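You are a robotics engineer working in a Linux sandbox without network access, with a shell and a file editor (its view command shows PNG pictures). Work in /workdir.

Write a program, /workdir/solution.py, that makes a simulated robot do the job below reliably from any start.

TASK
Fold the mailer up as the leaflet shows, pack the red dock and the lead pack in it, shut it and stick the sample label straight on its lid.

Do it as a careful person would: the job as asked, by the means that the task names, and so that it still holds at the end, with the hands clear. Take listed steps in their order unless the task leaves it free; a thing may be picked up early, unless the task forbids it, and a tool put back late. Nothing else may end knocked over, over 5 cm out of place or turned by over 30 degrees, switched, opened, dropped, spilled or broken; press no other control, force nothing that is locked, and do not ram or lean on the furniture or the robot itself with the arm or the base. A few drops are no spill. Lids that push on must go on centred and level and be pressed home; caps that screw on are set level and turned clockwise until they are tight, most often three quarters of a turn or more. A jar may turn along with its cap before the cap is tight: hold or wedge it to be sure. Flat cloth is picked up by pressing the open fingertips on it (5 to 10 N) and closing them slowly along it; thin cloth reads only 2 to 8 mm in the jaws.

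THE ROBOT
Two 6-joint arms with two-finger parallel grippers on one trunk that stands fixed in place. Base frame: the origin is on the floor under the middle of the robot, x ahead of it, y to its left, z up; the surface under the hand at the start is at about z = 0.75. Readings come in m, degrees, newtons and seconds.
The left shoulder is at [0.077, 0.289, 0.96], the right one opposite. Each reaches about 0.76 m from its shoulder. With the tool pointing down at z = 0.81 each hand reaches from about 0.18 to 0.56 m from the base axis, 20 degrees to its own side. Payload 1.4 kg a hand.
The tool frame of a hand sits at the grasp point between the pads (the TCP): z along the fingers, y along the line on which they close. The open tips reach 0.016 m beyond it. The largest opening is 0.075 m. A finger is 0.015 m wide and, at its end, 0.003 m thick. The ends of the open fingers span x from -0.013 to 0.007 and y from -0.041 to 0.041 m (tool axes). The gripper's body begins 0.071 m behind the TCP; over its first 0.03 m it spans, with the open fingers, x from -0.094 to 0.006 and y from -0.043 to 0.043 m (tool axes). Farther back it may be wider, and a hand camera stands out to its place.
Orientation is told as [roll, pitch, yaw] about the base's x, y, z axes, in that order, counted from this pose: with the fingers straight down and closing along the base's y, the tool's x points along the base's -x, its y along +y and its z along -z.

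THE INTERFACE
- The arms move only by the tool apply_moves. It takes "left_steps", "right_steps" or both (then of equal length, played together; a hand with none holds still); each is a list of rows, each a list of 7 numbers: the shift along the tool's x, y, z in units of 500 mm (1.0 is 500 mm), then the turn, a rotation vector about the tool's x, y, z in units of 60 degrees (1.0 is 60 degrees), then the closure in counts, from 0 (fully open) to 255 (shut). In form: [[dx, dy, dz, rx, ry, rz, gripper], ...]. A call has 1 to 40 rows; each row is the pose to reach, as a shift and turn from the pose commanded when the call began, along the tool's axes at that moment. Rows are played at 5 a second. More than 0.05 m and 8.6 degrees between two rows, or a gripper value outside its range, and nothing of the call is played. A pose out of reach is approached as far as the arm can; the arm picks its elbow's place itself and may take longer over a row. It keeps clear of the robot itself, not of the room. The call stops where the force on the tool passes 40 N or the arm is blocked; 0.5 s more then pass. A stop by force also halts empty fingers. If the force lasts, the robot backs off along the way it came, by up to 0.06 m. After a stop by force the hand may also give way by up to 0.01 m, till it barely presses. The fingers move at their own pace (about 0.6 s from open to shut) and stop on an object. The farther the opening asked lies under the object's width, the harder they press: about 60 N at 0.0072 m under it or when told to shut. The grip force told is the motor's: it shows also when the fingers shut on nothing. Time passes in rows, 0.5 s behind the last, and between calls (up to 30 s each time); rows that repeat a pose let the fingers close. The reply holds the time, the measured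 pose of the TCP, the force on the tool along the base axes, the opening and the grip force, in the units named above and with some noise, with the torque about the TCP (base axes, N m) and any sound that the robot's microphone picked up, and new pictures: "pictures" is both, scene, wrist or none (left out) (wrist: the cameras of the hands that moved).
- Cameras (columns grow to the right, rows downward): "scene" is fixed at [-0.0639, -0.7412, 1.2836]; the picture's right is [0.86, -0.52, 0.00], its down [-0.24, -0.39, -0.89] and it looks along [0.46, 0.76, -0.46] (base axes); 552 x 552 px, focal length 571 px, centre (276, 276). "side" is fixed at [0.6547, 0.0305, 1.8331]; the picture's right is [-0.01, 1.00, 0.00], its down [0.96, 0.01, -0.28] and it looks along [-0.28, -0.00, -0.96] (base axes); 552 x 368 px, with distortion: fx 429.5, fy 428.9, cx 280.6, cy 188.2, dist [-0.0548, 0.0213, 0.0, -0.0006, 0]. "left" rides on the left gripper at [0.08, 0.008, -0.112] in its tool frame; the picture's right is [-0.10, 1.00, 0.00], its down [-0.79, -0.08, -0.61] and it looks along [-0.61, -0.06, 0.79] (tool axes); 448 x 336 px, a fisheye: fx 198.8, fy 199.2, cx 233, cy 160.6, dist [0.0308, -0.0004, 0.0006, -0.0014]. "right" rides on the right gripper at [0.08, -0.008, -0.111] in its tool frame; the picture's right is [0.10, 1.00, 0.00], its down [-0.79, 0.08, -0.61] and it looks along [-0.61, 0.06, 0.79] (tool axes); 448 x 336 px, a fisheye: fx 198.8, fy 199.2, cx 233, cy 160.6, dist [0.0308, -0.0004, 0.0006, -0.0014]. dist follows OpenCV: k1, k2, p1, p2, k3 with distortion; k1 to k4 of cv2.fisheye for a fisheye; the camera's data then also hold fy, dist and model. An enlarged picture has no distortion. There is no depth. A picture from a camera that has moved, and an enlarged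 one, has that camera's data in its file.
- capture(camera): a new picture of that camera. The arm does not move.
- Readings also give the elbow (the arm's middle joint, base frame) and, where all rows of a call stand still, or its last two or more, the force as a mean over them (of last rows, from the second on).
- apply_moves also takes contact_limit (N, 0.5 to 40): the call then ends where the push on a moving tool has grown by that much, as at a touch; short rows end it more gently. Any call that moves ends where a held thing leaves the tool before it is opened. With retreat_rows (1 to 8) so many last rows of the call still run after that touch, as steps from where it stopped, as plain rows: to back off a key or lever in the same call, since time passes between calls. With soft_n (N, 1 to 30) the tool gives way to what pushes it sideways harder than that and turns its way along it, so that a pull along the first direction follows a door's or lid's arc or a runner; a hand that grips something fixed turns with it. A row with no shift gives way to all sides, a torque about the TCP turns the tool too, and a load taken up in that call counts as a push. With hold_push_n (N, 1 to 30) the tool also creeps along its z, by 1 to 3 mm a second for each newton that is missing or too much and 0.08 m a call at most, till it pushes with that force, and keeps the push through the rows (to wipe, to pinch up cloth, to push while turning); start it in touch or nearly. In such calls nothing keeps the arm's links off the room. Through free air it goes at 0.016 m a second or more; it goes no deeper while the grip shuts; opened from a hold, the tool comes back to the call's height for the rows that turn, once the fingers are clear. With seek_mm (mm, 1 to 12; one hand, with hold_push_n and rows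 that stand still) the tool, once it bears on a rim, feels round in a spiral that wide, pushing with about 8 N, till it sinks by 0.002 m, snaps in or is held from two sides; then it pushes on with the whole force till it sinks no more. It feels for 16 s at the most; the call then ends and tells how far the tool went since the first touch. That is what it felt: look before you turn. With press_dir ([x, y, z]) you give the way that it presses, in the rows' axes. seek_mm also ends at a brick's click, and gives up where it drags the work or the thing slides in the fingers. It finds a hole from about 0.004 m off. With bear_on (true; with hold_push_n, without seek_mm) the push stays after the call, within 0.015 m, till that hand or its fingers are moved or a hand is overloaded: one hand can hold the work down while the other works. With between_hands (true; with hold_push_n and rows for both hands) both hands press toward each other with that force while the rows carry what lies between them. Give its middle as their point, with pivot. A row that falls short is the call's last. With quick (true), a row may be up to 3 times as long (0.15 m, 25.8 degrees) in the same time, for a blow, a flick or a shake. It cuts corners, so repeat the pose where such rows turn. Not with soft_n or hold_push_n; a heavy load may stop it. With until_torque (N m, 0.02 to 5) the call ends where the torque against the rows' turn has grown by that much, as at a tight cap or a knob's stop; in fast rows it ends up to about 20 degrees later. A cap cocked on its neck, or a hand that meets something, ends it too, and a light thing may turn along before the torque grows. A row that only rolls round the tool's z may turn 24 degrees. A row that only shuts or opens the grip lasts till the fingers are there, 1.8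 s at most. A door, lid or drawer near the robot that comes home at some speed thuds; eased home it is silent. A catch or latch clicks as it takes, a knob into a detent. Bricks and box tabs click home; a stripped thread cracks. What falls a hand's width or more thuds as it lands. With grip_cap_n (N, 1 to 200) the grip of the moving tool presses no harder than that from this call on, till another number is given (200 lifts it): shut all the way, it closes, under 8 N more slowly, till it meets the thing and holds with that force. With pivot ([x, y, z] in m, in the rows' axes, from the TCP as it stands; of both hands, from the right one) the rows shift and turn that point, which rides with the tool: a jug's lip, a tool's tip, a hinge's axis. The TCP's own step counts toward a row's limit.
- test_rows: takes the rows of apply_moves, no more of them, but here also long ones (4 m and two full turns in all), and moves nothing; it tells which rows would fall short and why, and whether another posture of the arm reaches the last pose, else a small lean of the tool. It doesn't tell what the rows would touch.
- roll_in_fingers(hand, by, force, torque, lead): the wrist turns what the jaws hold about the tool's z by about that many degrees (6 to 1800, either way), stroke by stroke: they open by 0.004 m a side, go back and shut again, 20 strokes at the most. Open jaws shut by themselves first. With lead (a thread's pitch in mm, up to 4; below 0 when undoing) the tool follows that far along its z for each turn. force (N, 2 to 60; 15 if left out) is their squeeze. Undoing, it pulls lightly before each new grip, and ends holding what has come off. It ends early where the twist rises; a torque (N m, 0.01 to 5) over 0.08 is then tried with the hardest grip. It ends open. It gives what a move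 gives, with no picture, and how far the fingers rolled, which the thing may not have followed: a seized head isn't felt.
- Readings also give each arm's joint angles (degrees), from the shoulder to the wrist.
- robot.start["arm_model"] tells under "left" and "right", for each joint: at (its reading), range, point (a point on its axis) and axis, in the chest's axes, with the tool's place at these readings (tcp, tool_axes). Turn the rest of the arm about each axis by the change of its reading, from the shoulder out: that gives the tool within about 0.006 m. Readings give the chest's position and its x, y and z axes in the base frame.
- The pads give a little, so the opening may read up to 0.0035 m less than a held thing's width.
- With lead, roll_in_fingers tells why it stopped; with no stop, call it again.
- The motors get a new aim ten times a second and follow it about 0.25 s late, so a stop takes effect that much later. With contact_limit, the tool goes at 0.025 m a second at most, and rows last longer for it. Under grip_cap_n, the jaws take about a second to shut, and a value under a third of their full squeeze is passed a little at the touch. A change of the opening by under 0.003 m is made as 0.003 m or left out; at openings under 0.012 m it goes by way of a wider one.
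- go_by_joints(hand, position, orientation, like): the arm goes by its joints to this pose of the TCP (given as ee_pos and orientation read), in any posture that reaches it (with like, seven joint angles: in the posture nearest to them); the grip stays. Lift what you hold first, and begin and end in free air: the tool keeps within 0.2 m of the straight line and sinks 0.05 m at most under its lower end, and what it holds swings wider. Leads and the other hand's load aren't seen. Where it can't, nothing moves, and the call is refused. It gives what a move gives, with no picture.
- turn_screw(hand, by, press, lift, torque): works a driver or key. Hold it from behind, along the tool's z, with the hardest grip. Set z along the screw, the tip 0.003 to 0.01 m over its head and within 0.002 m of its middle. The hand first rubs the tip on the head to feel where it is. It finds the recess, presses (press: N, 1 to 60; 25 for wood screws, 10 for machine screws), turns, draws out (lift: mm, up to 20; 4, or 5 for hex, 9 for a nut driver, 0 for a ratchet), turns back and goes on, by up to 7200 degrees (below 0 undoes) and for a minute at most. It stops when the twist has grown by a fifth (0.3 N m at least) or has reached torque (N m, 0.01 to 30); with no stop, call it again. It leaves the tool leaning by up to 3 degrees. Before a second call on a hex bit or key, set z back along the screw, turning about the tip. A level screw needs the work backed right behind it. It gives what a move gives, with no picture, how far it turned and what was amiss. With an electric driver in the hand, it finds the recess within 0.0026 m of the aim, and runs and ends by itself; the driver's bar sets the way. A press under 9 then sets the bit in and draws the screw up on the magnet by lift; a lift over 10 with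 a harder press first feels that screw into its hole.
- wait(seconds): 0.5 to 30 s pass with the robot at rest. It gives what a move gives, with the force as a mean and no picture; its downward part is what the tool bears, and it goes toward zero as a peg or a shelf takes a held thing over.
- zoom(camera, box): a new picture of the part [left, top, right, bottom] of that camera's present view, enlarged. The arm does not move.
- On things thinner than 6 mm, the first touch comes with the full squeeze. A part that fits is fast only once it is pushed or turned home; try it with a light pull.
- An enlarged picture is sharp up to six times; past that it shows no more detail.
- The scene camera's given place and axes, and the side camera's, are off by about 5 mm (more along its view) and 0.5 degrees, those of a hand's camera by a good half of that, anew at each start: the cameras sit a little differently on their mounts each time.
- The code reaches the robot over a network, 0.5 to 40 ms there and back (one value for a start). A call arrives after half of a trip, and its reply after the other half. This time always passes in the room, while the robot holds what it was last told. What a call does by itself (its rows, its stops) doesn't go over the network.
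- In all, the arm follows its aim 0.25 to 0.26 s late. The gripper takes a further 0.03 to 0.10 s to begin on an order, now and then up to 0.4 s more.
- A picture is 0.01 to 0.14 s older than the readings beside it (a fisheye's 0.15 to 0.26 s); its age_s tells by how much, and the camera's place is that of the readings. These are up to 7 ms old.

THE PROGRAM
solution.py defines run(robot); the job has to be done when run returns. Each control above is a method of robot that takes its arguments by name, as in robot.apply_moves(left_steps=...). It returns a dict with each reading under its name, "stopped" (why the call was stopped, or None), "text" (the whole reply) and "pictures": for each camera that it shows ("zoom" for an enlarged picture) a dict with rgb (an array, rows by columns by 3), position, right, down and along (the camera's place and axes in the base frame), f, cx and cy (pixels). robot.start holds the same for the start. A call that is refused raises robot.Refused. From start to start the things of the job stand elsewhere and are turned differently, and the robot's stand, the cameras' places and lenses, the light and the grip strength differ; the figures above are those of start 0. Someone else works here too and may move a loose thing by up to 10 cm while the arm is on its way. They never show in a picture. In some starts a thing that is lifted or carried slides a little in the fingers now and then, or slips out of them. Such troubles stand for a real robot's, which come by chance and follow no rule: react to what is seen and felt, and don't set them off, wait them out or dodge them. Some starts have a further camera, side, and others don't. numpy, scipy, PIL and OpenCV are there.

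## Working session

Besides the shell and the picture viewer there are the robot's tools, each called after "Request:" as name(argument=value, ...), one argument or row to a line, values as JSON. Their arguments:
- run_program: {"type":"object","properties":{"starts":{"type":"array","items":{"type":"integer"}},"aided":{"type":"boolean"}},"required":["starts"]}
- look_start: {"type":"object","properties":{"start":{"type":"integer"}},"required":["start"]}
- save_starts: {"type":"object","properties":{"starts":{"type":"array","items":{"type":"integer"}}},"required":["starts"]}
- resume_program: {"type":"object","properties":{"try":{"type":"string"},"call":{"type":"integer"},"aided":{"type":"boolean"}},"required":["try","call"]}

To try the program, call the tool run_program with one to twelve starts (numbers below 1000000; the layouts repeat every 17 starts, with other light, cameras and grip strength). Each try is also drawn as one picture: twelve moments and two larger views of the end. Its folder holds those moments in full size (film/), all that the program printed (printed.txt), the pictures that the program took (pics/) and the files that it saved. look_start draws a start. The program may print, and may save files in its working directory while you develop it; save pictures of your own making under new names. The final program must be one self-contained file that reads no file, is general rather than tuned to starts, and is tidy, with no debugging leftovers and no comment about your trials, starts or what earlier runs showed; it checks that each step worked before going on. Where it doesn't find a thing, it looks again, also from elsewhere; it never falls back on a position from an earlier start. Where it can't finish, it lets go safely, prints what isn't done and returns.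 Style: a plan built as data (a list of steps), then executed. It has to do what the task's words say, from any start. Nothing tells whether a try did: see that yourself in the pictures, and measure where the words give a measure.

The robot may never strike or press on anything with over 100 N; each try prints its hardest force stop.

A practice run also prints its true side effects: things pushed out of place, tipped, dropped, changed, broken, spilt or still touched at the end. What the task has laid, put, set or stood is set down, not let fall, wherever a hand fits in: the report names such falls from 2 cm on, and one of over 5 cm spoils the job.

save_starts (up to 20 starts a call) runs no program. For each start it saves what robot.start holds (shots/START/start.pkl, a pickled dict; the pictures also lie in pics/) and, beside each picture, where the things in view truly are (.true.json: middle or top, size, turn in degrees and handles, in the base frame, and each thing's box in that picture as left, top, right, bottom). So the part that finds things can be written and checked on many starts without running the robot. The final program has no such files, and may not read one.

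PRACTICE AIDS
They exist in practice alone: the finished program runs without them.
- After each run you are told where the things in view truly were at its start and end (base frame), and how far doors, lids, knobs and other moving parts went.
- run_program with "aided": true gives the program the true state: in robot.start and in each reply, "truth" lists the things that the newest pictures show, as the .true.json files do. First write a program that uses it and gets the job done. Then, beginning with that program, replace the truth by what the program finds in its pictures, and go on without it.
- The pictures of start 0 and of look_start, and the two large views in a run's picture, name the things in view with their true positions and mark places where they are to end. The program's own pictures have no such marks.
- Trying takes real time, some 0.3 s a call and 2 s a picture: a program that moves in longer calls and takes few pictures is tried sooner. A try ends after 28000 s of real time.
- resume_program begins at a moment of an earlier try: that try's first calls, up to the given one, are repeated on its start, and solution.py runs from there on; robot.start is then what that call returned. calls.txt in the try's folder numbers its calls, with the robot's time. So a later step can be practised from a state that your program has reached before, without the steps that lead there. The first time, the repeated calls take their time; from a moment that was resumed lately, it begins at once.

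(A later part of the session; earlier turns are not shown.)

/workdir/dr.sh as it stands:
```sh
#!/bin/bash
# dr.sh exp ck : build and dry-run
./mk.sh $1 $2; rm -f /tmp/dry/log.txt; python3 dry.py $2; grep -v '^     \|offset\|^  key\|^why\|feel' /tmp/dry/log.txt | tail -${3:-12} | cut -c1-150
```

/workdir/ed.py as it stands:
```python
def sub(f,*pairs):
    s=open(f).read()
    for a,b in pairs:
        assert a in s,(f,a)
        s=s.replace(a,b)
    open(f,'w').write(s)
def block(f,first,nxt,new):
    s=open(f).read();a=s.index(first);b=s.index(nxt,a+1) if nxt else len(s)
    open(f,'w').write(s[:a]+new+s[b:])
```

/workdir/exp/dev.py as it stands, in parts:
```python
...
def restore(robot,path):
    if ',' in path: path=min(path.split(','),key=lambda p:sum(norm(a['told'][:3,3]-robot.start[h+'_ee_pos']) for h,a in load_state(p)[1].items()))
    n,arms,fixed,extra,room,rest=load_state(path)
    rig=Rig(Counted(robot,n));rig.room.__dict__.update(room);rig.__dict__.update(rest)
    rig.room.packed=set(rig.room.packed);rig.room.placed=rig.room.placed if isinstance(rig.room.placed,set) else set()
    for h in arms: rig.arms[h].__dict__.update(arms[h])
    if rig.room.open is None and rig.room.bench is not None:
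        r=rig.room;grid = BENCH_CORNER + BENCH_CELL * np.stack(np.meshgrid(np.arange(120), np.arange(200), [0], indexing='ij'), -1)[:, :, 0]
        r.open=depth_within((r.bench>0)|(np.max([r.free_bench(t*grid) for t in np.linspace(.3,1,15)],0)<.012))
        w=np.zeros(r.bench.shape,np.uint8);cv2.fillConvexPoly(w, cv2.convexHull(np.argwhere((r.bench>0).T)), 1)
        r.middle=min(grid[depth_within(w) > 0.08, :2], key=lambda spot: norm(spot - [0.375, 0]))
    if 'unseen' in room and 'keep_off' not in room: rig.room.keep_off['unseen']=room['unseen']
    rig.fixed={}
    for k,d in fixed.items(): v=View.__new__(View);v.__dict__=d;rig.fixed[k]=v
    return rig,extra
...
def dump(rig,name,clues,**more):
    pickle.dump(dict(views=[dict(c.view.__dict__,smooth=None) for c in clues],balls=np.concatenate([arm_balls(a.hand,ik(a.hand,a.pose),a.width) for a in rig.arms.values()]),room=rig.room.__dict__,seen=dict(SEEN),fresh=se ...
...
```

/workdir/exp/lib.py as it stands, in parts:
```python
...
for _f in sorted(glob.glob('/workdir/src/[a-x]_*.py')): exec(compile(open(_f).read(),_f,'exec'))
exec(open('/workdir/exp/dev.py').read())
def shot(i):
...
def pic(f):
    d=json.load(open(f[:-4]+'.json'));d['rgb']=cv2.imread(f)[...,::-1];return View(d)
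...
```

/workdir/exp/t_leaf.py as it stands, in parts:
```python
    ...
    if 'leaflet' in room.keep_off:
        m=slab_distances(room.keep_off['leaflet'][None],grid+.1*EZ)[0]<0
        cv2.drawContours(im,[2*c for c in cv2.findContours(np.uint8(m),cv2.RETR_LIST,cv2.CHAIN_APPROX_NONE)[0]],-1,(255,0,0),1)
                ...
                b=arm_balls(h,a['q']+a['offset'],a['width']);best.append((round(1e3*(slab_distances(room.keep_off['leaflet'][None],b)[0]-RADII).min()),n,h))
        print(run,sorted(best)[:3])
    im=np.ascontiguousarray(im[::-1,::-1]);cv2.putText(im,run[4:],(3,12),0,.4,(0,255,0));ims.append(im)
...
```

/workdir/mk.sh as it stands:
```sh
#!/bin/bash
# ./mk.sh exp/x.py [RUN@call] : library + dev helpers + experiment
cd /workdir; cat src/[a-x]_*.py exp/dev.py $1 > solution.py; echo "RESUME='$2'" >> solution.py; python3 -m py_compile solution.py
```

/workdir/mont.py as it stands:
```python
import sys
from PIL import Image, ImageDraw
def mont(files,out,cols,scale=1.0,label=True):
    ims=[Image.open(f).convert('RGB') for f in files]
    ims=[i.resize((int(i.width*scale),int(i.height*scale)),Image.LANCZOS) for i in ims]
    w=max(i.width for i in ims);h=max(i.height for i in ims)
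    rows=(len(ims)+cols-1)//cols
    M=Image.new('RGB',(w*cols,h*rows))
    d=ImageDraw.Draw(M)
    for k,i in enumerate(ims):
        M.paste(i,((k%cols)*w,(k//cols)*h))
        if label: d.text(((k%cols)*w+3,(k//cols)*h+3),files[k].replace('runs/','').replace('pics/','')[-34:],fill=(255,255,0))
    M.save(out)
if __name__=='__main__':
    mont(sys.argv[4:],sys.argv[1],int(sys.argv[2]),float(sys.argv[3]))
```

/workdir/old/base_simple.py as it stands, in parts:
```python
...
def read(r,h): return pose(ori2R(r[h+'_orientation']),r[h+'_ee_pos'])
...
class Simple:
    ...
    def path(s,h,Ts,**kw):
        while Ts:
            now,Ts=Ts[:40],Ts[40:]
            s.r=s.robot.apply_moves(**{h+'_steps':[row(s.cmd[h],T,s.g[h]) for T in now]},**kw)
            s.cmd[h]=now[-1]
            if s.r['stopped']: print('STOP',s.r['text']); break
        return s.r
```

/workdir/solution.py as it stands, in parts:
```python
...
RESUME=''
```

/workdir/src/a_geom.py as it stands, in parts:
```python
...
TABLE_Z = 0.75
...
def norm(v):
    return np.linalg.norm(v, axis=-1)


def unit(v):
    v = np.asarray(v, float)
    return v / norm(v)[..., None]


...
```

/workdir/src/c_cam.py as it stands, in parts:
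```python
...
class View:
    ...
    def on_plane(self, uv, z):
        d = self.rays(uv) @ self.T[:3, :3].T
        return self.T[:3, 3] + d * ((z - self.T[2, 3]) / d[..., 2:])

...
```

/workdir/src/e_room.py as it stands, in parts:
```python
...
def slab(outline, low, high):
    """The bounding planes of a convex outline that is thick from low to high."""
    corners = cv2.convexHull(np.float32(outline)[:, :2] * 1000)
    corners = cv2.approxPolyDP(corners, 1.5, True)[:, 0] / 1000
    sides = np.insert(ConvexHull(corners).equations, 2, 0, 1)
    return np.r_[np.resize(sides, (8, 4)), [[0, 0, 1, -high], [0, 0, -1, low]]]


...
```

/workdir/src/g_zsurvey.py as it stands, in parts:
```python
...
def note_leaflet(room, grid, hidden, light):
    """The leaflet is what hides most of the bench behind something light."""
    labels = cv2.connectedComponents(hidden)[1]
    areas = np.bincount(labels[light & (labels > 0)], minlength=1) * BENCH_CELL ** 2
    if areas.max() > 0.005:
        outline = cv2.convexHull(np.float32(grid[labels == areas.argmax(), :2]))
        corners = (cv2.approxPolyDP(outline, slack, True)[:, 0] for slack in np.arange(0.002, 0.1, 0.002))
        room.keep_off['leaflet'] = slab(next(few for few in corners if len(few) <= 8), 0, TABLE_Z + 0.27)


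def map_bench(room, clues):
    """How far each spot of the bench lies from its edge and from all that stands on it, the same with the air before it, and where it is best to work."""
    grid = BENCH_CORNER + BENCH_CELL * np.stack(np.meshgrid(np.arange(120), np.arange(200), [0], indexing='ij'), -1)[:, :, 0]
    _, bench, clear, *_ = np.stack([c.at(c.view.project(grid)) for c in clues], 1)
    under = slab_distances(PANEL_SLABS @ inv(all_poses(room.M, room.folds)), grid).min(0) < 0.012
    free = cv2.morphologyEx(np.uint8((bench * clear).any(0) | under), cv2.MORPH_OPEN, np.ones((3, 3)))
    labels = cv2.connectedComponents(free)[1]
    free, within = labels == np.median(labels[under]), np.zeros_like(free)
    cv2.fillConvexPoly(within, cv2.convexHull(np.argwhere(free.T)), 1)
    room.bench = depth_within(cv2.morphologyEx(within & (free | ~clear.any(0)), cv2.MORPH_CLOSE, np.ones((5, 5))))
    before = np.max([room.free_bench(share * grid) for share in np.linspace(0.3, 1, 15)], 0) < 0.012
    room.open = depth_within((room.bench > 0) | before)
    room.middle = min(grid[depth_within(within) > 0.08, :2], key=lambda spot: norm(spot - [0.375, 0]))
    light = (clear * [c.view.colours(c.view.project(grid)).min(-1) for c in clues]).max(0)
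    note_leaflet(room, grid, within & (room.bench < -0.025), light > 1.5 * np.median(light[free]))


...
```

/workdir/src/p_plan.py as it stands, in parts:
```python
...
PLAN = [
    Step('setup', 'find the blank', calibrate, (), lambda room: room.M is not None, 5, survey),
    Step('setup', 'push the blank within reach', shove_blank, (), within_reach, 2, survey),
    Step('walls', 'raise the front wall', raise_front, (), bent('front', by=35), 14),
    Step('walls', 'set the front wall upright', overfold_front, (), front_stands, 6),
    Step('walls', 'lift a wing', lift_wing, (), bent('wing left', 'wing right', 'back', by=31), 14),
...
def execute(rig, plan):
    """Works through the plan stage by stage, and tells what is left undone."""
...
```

View /workdir/v/a.png

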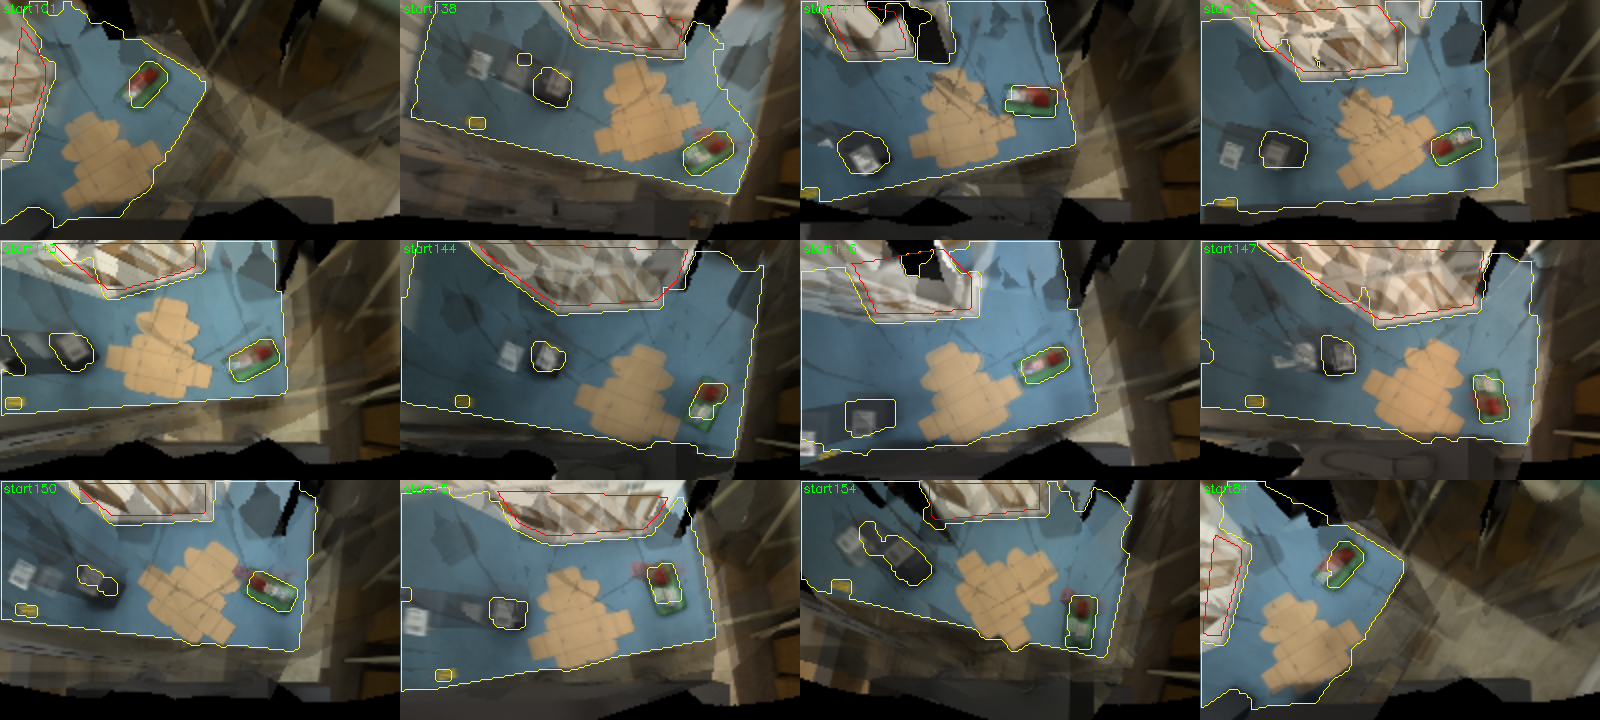

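```bash
cd /workdir && ls shots/*/pics/*side.png | head -20; rm -f v/a.png; python3 mont.py v/a.png 2 1.5 shots/6/pics/000_scene.png shots/11/pics/000_scene.png; ls shots/6/pics shots/11/pics
```

```text
shots/0/pics/000_side.png
shots/1/pics/000_side.png
shots/10/pics/000_side.png
shots/1006/pics/000_side.png
shots/101/pics/000_side.png
shots/11/pics/000_side.png
shots/12/pics/000_side.png
shots/13/pics/000_side.png
shots/14/pics/000_side.png
shots/15/pics/000_side.png
shots/16/pics/000_side.png
shots/17/pics/000_side.png
shots/18/pics/000_side.png
shots/19/pics/000_side.png
shots/2/pics/000_side.png
shots/20/pics/000_side.png
shots/2007/pics/000_side.png
shots/202/pics/000_side.png
shots/21/pics/000_side.png
shots/22/pics/000_side.png
shots/11/pics:
000_left.json
000_left.png
000_left.true.json
000_right.json
000_right.png
000_right.true.json
000_scene.json
000_scene.png
000_scene.true.json
000_side.json
000_side.png
000_side.true.json

shots/6/pics:
000_left.json
000_left.png
000_left.true.json
000_right.json
000_right.png
000_right.true.json
000_scene.json
000_scene.png
000_scene.true.json
000_side.json
000_side.png
000_side.true.json
```

View /workdir/v/a.png

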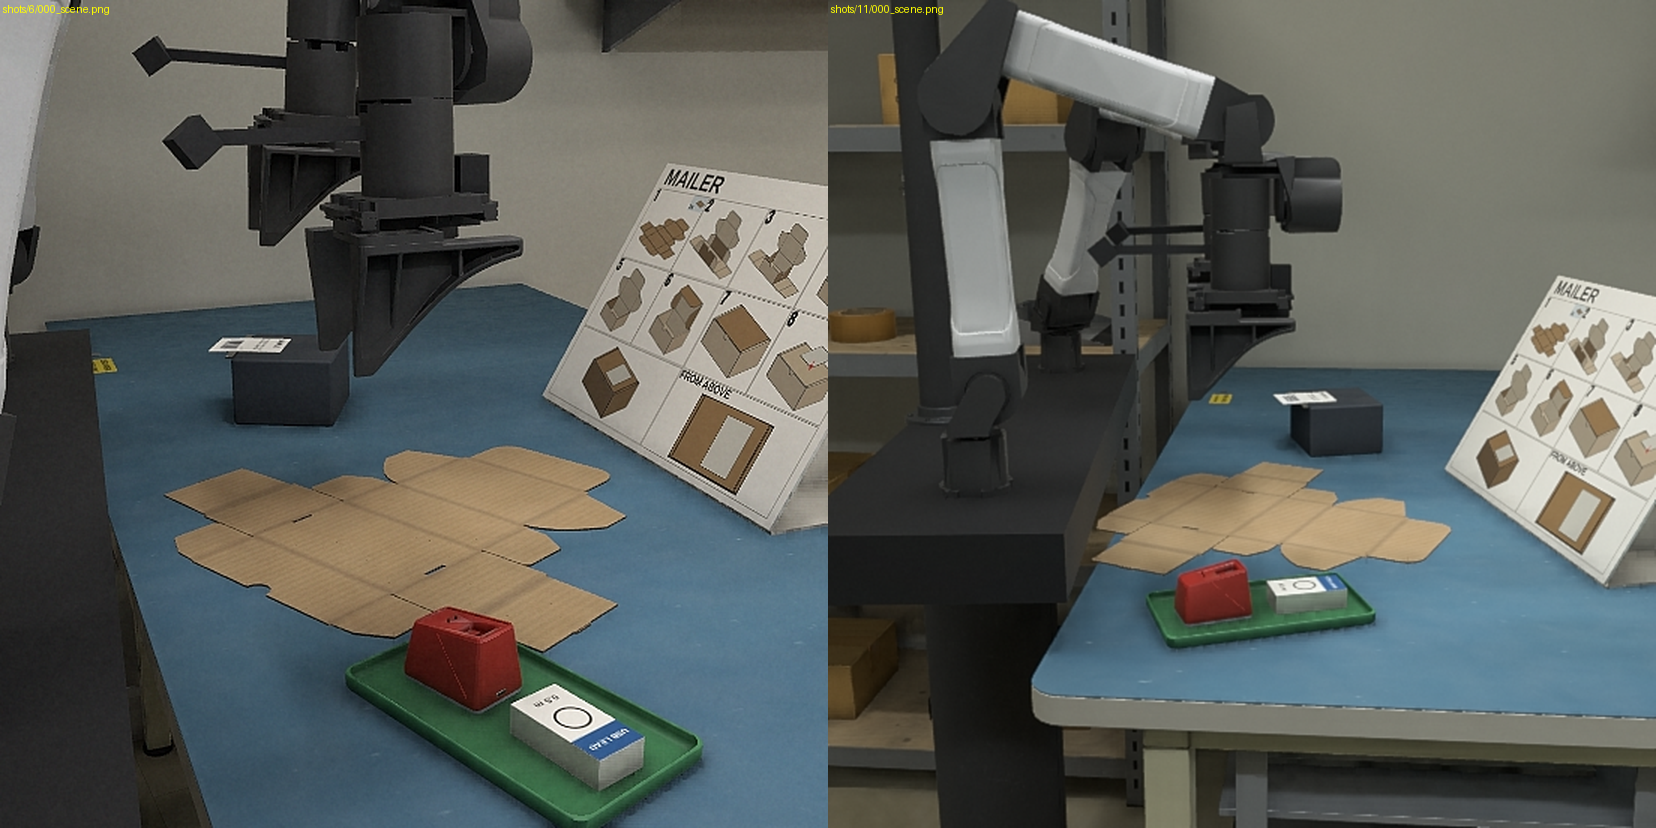

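```bash
cd /workdir && cat > /tmp/l.py <<'E'
exec(open('/workdir/exp/lib.py').read())
for i,pts in ((6,[(543,397),(771,532),(668,163)]),(11,[(1445-828,468),(1605-828,587),(1558-828,276)])):
    V=pic(f'/workdir/shots/{i}/pics/000_scene.png');a,b,c=np.array(pts)/1.5
    A,B=V.on_plane(a,TABLE_Z),V.on_plane(b,TABLE_Z);u=unit(B-A)
    h=min(np.arange(0.1,0.4,0.002),key=lambda h:abs((V.on_plane(c,TABLE_Z+h)-A)@u));C=V.on_plane(c,TABLE_Z+h)
    print(A,B,norm(B-A),h,norm((C-A)[:2]))
E
python3 /tmp/l.py
```

```text
[0.662 0.381 0.75 ] [ 0.693 -0.035  0.75 ] 0.4174816379057945 0.2640000000000001 0.1517493974288927
[0.616 0.091 0.75 ] [ 0.689 -0.328  0.75 ] 0.42498115221256083 0.2580000000000001 0.15242822629818012
```

```bash
cd /workdir && cat > /tmp/e1.py <<'E'
from ed import *
sub('src/g_zsurvey.py',
("room.bench < -0.025","room.bench < -0.01"),
("hides most of the bench behind something light.","hides most of the bench behind something light. It leans away from the mailer."),
("""        room.keep_off['leaflet'] = slab(next(few for few in corners if len(few) <= 8), 0, TABLE_Z + 0.27)
""","""        planes = slab(next(few for few in corners if len(few) <= 8), 0, TABLE_Z + 0.26)
        planes += np.outer(0.58 * planes[:, :2] @ max(planes[:8], key=room.M[:, 3].dot)[:2], [0, 0, 1, -TABLE_Z])
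        room.keep_off['leaflet'] = planes / norm(planes[:, :3])[:, None]
"""))
E
PYTHONPATH=. python3 /tmp/e1.py && sed -i 's/grid+.1\*EZ/grid/' exp/t_leaf.py && rm -f v/a.png && python3 exp/t_leaf.py 110_ 106_ 109_; grep -n "blocked\|TROUBLE" runs/110_start84/log.txt runs/110_start101/log.txt | head
```

```text
106_start111 [(125, 164, 'left'), (125, 166, 'left'), (153, 143, 'right')]
106_start125 [(67, 141, 'left'), (68, 142, 'left'), (69, 140, 'left')]
106_start126 [(134, 135, 'left'), (134, 153, 'left'), (135, 119, 'left')]
106_start127 [(83, 152, 'right'), (84, 154, 'right'), (85, 153, 'right')]
106_start129 [(46, 171, 'left'), (47, 172, 'left'), (48, 100, 'left')]
106_start130 [(76, 121, 'right'), (77, 122, 'right'), (78, 123, 'right')]
106_start134 [(107, 190, 'right'), (110, 189, 'right'), (112, 191, 'right')]
106_start137 [(157, 150, 'right'), (159, 149, 'right'), (161, 147, 'right')]
106_start63 [(142, 156, 'left'), (142, 157, 'left'), (143, 158, 'left')]
106_start65 [(157, 168, 'right'), (158, 166, 'right'), (159, 164, 'right')]
106_start70 [(105, 155, 'right'), (106, 153, 'right'), (108, 156, 'right')]
106_start90 [(151, 157, 'left'), (152, 155, 'left'), (152, 158, 'left')]
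109_start67 [(144, 37, 'left'), (147, 33, 'left'), (148, 35, 'left')]
110_start101 [(-3, 261, 'left'), (-3, 262, 'left'), (3, 259, 'left')]
110_start138 [(136, 219, 'right'), (136, 220, 'right'), (136, 221, 'right')]
110_start141 [(152, 175, 'left'), (154, 174, 'left'), (156, 172, 'left')]
110_start142 [(57, 136, 'left'), (57, 137, 'left'), (58, 138, 'left')]
110_start143 [(152, 78, 'left'), (152, 80, 'left'), (152, 81, 'left')]
110_start144 [(96, 156, 'right'), (98, 155, 'right'), (100, 153, 'right')]
110_start146 [(261, 250, 'left'), (261, 252, 'left'), (261, 253, 'left')]
110_start147 [(58, 617, 'left'), (58, 618, 'left'), (62, 616, 'left')]
110_start150 [(163, 133, 'left'), (163, 135, 'left'), (163, 136, 'left')]
110_start151 [(131, 211, 'left'), (132, 176, 'left'), (132, 194, 'left')]
110_start154 [(146, 154, 'left'), (146, 155, 'left'), (146, 156, 'left')]
110_start84 [(5, 238, 'left'), (6, 239, 'left'), (6, 240, 'left')]
runs/110_start84/log.txt:44:TROUBLE the right hand lost its way
runs/110_start84/log.txt:122:   ! 238 stopped in row 19 (left hand): the arm was blocked; the commanded pose is now the measured one
runs/110_start84/log.txt:123:TROUBLE a move fell short: stopped in row 19 (left hand): the arm was blocked; the commanded pose is now the measured one
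runs/110_start84/log.txt:144:TROUBLE there is no room for both hands
runs/110_start84/log.txt:164:TROUBLE there is no room for both hands
runs/110_start84/log.txt:184:TROUBLE there is no room for both hands
runs/110_start84/log.txt:200:TROUBLE there is no room for both hands
runs/110_start84/log.txt:217:TROUBLE there is no room for both hands
runs/110_start84/log.txt:237:TROUBLE there is no room for both hands
runs/110_start84/log.txt:318:TROUBLE the right hand lost its way
```

```bash
cd /workdir && cat dry.py exp/d16.py; grep -n "^##\|^==\|place\|plan" runs/110_start101/log.txt | head -70 | cut -c1-150
```

```text
"""dry.py RUN/ck.pkl : runs solution.py on an ideal fake robot (reach check only)"""
import sys,pickle,io,contextlib,traceback,os
import numpy as np
G={'__name__':'sol'};exec(compile(open('/workdir/solution.py').read(),'solution.py','exec'),G)
globals().update({k:G[k] for k in('fk','ik','pose','rv','Rotation','DOWN','FRICTION','BACKLASH')})
n,arms,fixed,extra,*_=G['load_state'](sys.argv[1])
S=pickle.load(open('/workdir/shots/9/start.pkl','rb'))
class Fake:
    class Refused(Exception): pass
    def __init__(s):
        s.q={h:a['q'].copy() for h,a in arms.items()};s.t=0;s.w={h:a['width'] for h,a in arms.items()};s.start=s.reply()
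    def reply(s):
        r={'text':'heard: click' if RIG and any(len(a.push)>3 and a.push[2]<-20 and a.push[3:].any() for a in RIG[0].arms.values()) else '','stopped':None,'t':s.t,'truth':[],'pictures':dict(S['pictures'],zoom=S['pictures']['scene'])}
        for h,q in s.q.items():
            T=fk(h,q)@G['inv'](G['TIP']);r[h+'_ee_pos']=T[:3,3];r[h+'_orientation']=Rotation.from_matrix(T[:3,:3]@DOWN).as_euler('xyz',degrees=True)
            r[h+'_joint angles']=np.insert(np.degrees(q),2,0);r[h+'_gripper_width']=s.w[h];r[h+'_contact_force']=r[h+'_mean force']=r[h+'_torque']=[0,0,0];r[h+'_gripper_force']=0
        return r
    def apply_moves(s,**k):
        for h in s.q:
            if h+'_steps' in k:
                rows=np.array(k[h+'_steps']);assert len(rows)<=40
                Ds=[np.eye(4)]+[pose(rv(np.radians(60*r[3:6])),0.5*r[:3]) for r in rows]
                for A,B in zip(Ds,Ds[1:]):
                    d,a=G['gap'](A,B)
                    if d>0.05 or a>8.6: print('ROW TOO LONG',h,d,a)
                s.w[h]=0.075*(1-rows[-1,6]/255);n=len(rows)
                s.q[h]=RIG[0].arms[h].aim.copy()
        s.t+=0.5+0.2*n
        return s.reply()
    def __getattr__(s,k): return lambda **kw:s.reply()
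RIG=[];_i=G['Rig'].__init__
def init(self,*a): _i(self,*a);RIG[:]=[self]
G['Rig'].__init__=init;G['hand_error']=lambda *a:np.eye(4)
def _look(rig): G['watch'](rig);rig.room.worked={};rig.room.folds['lid']+=45*(rig.room.folds['lid']==45);G['report'](rig)
G['PLAN'][:]=[s._replace(check=_look) if s.check is G['look'] else s for s in G['PLAN']];G['look']=_look;G['survey']=lambda rig:0
G['close_up']=lambda rig,*a:[]
G['fit_label']=lambda c,T,s:T
G['find_thing']=lambda c,name:RIG[0].room.places.get(name)
G['check_load']=lambda *a:0;G['PLAN'][:]=[s._replace(check=_look) if s.check is G['look_at_lid'] else s for s in G['PLAN']]
os.makedirs('/tmp/dry',exist_ok=True);os.chdir('/tmp/dry')
f=Fake();out=io.StringIO()
try:
    with contextlib.redirect_stdout(out): G['run'](f)
    print('dry ok, t=%.0f'%f.t, out.getvalue()[-int(sys.argv[2]):] if len(sys.argv)>2 else '')
except Exception: print(out.getvalue()[-300:]);print(''.join(traceback.format_exc().splitlines(True)[3:])[-700:])
for l in out.getvalue().splitlines():
    if 'TOO LONG' in l or 'CLASH' in l: print(l)
def main(robot):
    rig=restore(robot,RESUME)[0];room=rig.room
    note_thing(room,'pack',flat_pose(.591,.249,134));note_thing(room,'label',flat_pose(.047,.607,58))
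    room.M=flat_pose(.448,.169,12);room.folds.update({k:90. for k in room.folds},lid=-52.,tuck=66.,**{'wing left':94.,'wing right':94.});room.clicked={'left','right'}
    execute(rig,[s for s in PLAN if s.stage not in('setup','walls','flaps')])
    clear_hands(rig)
1:## find the blank
8:## push the blank within reach
9:   plan left 0.11 [-1.1 -2.2]
15:## find the blank
22:## raise the front wall
23:   plan right 0 0.42 [ 0.9  0.5 -0.3 -0.6 -1.2] 0.33 [-0.6  0.9 -0.4  0.4  0.5]
33:== @106 t144 q0.59/1 front=5 M 310 284 36
34:## raise the front wall
35:   plan right 0 0.17 [ 1.1  0.6 -0.7  0.2 -0.7] 0.26 [-0.3  0.9 -0.2  1.2  0.1]
47:== @126 t174 q0.58/1 front=32 M 310 285 36
48:## raise the front wall
49:   plan right 0 0.19 [ 1.2  0.6 -0.6  0.  -0.4] 0.15 [-0.7  0.8 -0.3  0.8 -0.4]
58:== @144 t203 q0.60/1 front=50 M 309 285 36
59:## set the front wall upright
60:   plan right 0 0.15 [-0.1 -0.2  0.2 -0.2 -0.6  0.  -0.2] 0.16 [-0.4  0.9 -0.3  0.2  0.1]
68:== @161 t243 q0.60/1 front=86 M 310 285 36
69:## lift a wing
70:   place 41.5 52.6 4.06 [0.308 0.337] 27
71:   place 316.9 2030.9 3.2 [0.405 0.178] -39
72:   plan left 0.18 [2.5]
77:== @172 t280 q0.66/1 front=86 M 305 337 28
81:## lift a wing
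82:   place 39.8 38.5 0.25 [0.305 0.336] 27
83:   place 546.5 2493.1 3.41 [0.251 0.218] 17
84:   plan left 1 0.0 [0. 0. 0. 0. 0.] 2.18 [ 0.1 -3.6  0.7 -2.6 -2.9]
85:   place 42.4 119.1 2.18 [0.222 0.296] 0
86:   plan left 0.23 [1.8]
90:== @192 t329 q0.61/1 front=85 M 279 326 20
94:## lift a wing
95:   plan left 1 0.0 [0. 0. 0. 0. 0.] 0.04 [-0.1 -3.1  0.9 -3.2 -1.7]
103:== @218 t376 q0.62/1 front=85 WL=11 M 276 324 19
104:## lift a wing
105:   plan left 1 0.0 [0. 0. 0. 0. 0.] 0.0 [-0.  -2.8  1.  -2.  -2. ]
115:== @235 t409 q0.61/1 front=85 WL=36 M 274 323 18
116:## raise the back wall
117:   plan left 3 0.98 [-2.] 0.28 [ 0.3 -0.3  0.8  1.2 -1. ]
118:   place 40.3 39.4 0.98 [0.308 0.334] 26
119:   plan left 0.0 [0.]
124:== @248 t436 q0.62/1 front=85 WL=34 M 308 330 27
128:## raise the back wall
129:   plan left 2 0.27 [-1.7] 0.67 [ 1.  -0.   0.5  0.6 -1.3]
130:   place 41.3 37.5 0.28 [0.293 0.335] 29
142:== @277 t507 q0.72/1 back=80 BEL=-13 BER=-13 front=76(83?) lid=-55(-96?) WL=35 M 307 329 27
143:## fold in the left back ear
144:   plan left 0 0.07 [-0.4 -0.9  1.1  0.2  0.3 -1.5] 0.03 [ 1.2 -0.1  0.  -0.2 -0.4]
154:== @295 t543 q0.75/1 back=72 BEL=84 BER=-13 front=77 lid=-55(-96?) WL=34 M 307 329 27
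155:## fold in the right back ear
156:   plan right 1 2.23 [ 3.4 -2.4 -3.8  0.8 -0.   0.5] 0.71 [-0.   0.4  0.9 -0.3  0.3]
157:   place 19.9 44.6 2.23 [0.335 0.234] 5
158:   plan right 0.02 [1.]
163:== @307 t569 q0.70/1 back=72 BEL=85 BER=-13 front=76 lid=-56(-96?) WL=34 M 335 239 5
167:## fold in the right back ear
168:   plan right 0 0.0 [ 0.6 -1.2 -1.   0.7 -0.2  0.2] 0.0 [ 0.   0.4 -0.3  0.1  0.6]
178:== @336 t616 q0.73/1 back=60 BEL=86 BER=87 front=76 lid=-55 WL=34 M 334 238 5
179:## fold in the left front ear
180:   plan left 0 0.15 [-1.8 -1.  -2.4 -0.4  0.6  0.7] 0.0 [0. 0. 0. 0. 0.]
189:== @353 t650 q0.74/1 back=61 BEL=85 BER=88 front=75 FEL=92 lid=-56 WL=34 M 336 235 6
190:## fold in the right front ear
191:   plan right 1 0.52 [ 2.4 -0.8  1.7  0.6  0.1  0.8] 0.01 [-0.2  0.6 -0.2  0.  -0.1]
200:== @372 t685 q0.75/1 back=61 BEL=85 BER=88 front=74 FEL=91 FER=94 lid=-56 WL=34 M 337 234 6
201:## kink the right flap
202:   plan right 0 0.0 [0. 0. 0. 0. 0.] 0.0 [ 0.1  0.4 -0.2  0.1  0. ]
209:== @388 t709 q0.77/1 back=61 BEL=85 BER=88 front=74 FEL=91 FER=94 IR=-5(-2) lid=-56 TR=2(-2) WL=34 M 337 234 6
210:## kink the right flap
211:   plan right 0 0.0 [ 0.  -0.1  0.  -0.1 -0.1] 0.0 [ 0.3  0.3 -0.2  0.2  0.2]
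217:== @402 t732 q0.76/1 back=61 BEL=85 BER=88 front=74 FEL=91 FER=94 IR=-7(-2) lid=-55 TR=4(-2) WL=34 M 336 234 6
218:## kink the right flap
219:   plan right 0 0.0 [0. 0. 0. 0. 0.] 0.0 [ 0.   0.4 -0.2  0.3  0.3]
225:== @417 t755 q0.77/1 back=61 BEL=85 BER=88 front=74 FEL=91 FER=94 IR=-9(-2) lid=-55 TR=6(-2) WL=34 M 337 234 6
226:## kink the right flap
```

```bash
cd /workdir && cat > /tmp/e1.py <<'E'
from ed import *
sub('exp/dev.py',("    rig.fixed={}\n","    if os.path.exists(f:='/workdir/runs/%s/leaflet.pkl'%path.split('@')[0]): rig.room.keep_off['leaflet']=pickle.load(open(f,'rb'))\n    rig.fixed={}\n"))
sub('exp/t_leaf.py',("        print(run,sorted(best)[:3])","        print(run,sorted(best)[:3]);pickle.dump(room.keep_off['leaflet'],open('/workdir/runs/%s/leaflet.pkl'%run,'wb'))"))
E
PYTHONPATH=. python3 /tmp/e1.py; python3 exp/t_leaf.py 110_ 109_ >/dev/null
cat > exp/dw.py <<'E'
def main(robot):
    rig=restore(robot,RESUME)[0]
    execute(rig,[s for s in PLAN if s.stage in('walls',)])
E
time ./dr.sh exp/dw.py 110_start101@161 80
```

```text
dry ok, t=311 
## lift a wing
   place 49.7 52.6 3.97 [0.265 0.315] 23
   place 559.2 2030.9 3.2 [0.274 0.188] 9
   plan right 0.16 [2.]
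== @170 t18 q0.00/0 front=86 M 265 315 23
## lift a wing
   place 45.2 37.8 0.72 [0.293 0.337] 30
   place 291.2 1489.6 2.19 [0.414 0.168] -40
   plan left 0 0.0 [0. 0. 0. 0. 0.] 0.36 [ 2.7 -0.1 -1.2 -1.6 -2.4]
== @183 t38 q0.00/0 front=86 WL=5 M 265 315 23
## lift a wing
   plan left 1 0.0 [0. 0. 0. 0. 0.] 0.0 [-0.2 -3.   0.9 -1.1 -2.2]
== @197 t65 q0.00/0 front=86 WL=35 M 265 315 23
## raise the back wall
   plan left 3 0.91 [-2.3] 0.25 [ 0.3 -0.3  0.9  1.3 -1.1]
   place 46.5 37.8 0.91 [0.291 0.333] 31
   plan left 0.0 [0.]
== @205 t77 q0.00/0 front=86 WL=35 M 291 333 31
## raise the back wall
   plan left 3 0.68 [-1.5] 0.57 [ 0.7 -0.8  1.4  2.2 -2.2]
   place 47.3 37.1 0.68 [0.313 0.334] 28
== @222 t108 q0.00/0 back=88 front=86 lid=-56 WL=35 M 291 333 31
## fold in the left back ear
   plan left 0 0.29 [-0.9 -0.5  0.6 -0.6 -0.2 -0.8] 0.0 [ 1.  -0.  -0.3 -0.2 -1. ]
== @237 t128 q0.00/0 back=88 BEL=88 front=86 lid=-56 WL=35 M 291 333 31
## fold in the right back ear
   plan right 1 0.55 [ 1.1 -1.1 -2.1 -0.3  0.   0.5] 0.53 [-0.2  0.  -1.3 -0.7  0.4]
== @252 t149 q0.00/0 back=88 BEL=88 BER=88 front=86 lid=-56 WL=35 M 291 333 31
## fold in the left front ear
   plan left 2 1.56 [-2.9 -0.  -0.3 -0.3  0.2 -0.3] 0.0 [ 1.1  0.1 -0.4  0.  -0. ]
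   place 14.4 37.1 1.56 [0.394 0.204] -4
   plan left 0.08 [1.8]
== @260 t167 q0.00/0 back=88 BEL=88 BER=88 front=86 lid=-56 WL=35 M 394 204 -4
## fold in the left front ear
   plan left 0 0.04 [-1.2  0.1  0.9  0.2 -0.  -0.4] 0.0 [0. 0. 0. 0. 0.]
== @275 t187 q0.00/0 back=88 BEL=88 BER=88 front=86 FEL=88 lid=-56 WL=35 M 394 204 -4
## fold in the right front ear
   plan right 0 0.23 [ 1.5  0.3 -0.5  0.  -1.6  1.1] 0.0 [0. 0. 0. 0. 0.]
== @290 t206 q0.00/0 back=88 BEL=88 BER=88 front=86 FEL=88 FER=88 lid=-56 WL=35 M 394 204 -4
## kink the right flap
   plan right 0 0.0 [0. 0. 0. 0. 0.] 0.0 [0. 0. 0. 0. 0.]
== @302 t225 q0.00/0 back=88 BEL=88 BER=88 front=86 FEL=88 FER=88 IR=18 lid=-56 WL=35 M 394 204 -4
## roll in the right wall
   plan right 0 0.33 [0. 0. 0.] 0.34 [-0.9  0.2 -0.4  0.1 -1.3]
   ! 318 heard: click
   ! 319 heard: click
== @325 t256 q0.00/0 back=89 BEL=88 BER=90 front=89 FEL=88 FER=90 IR=90 lid=-56 OR=90 TR=90 WL=35 M 394 204 -4
## kink the left flap
   plan left 0 0.0 [0. 0. 0. 0. 0.] 0.0 [ 0.1 -0.2  0.2  0.   0.1]
== @338 t278 q0.00/0 back=89 BEL=88 BER=90 front=89 FEL=88 FER=90 IL=18 IR=90 lid=-56 OR=90 TR=90 WL=35 M 394 204 -4
## roll in the left wall
   plan left 0 0.41 [0. 0. 0.] 0.18 [ 0.8 -0.2]
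   ! 354 heard: click
   ! 355 heard: click
== @361 t311 q0.00/0 back=89 BEL=90 BER=90 front=89 FEL=90 FER=90 IL=90 IR=90 lid=-56 OL=90 OR=90 TL=90 TR=90 WL=35 M 394 204 -4
real	0m54.879s
user	0m54.736s
sys	0m0.307s
```

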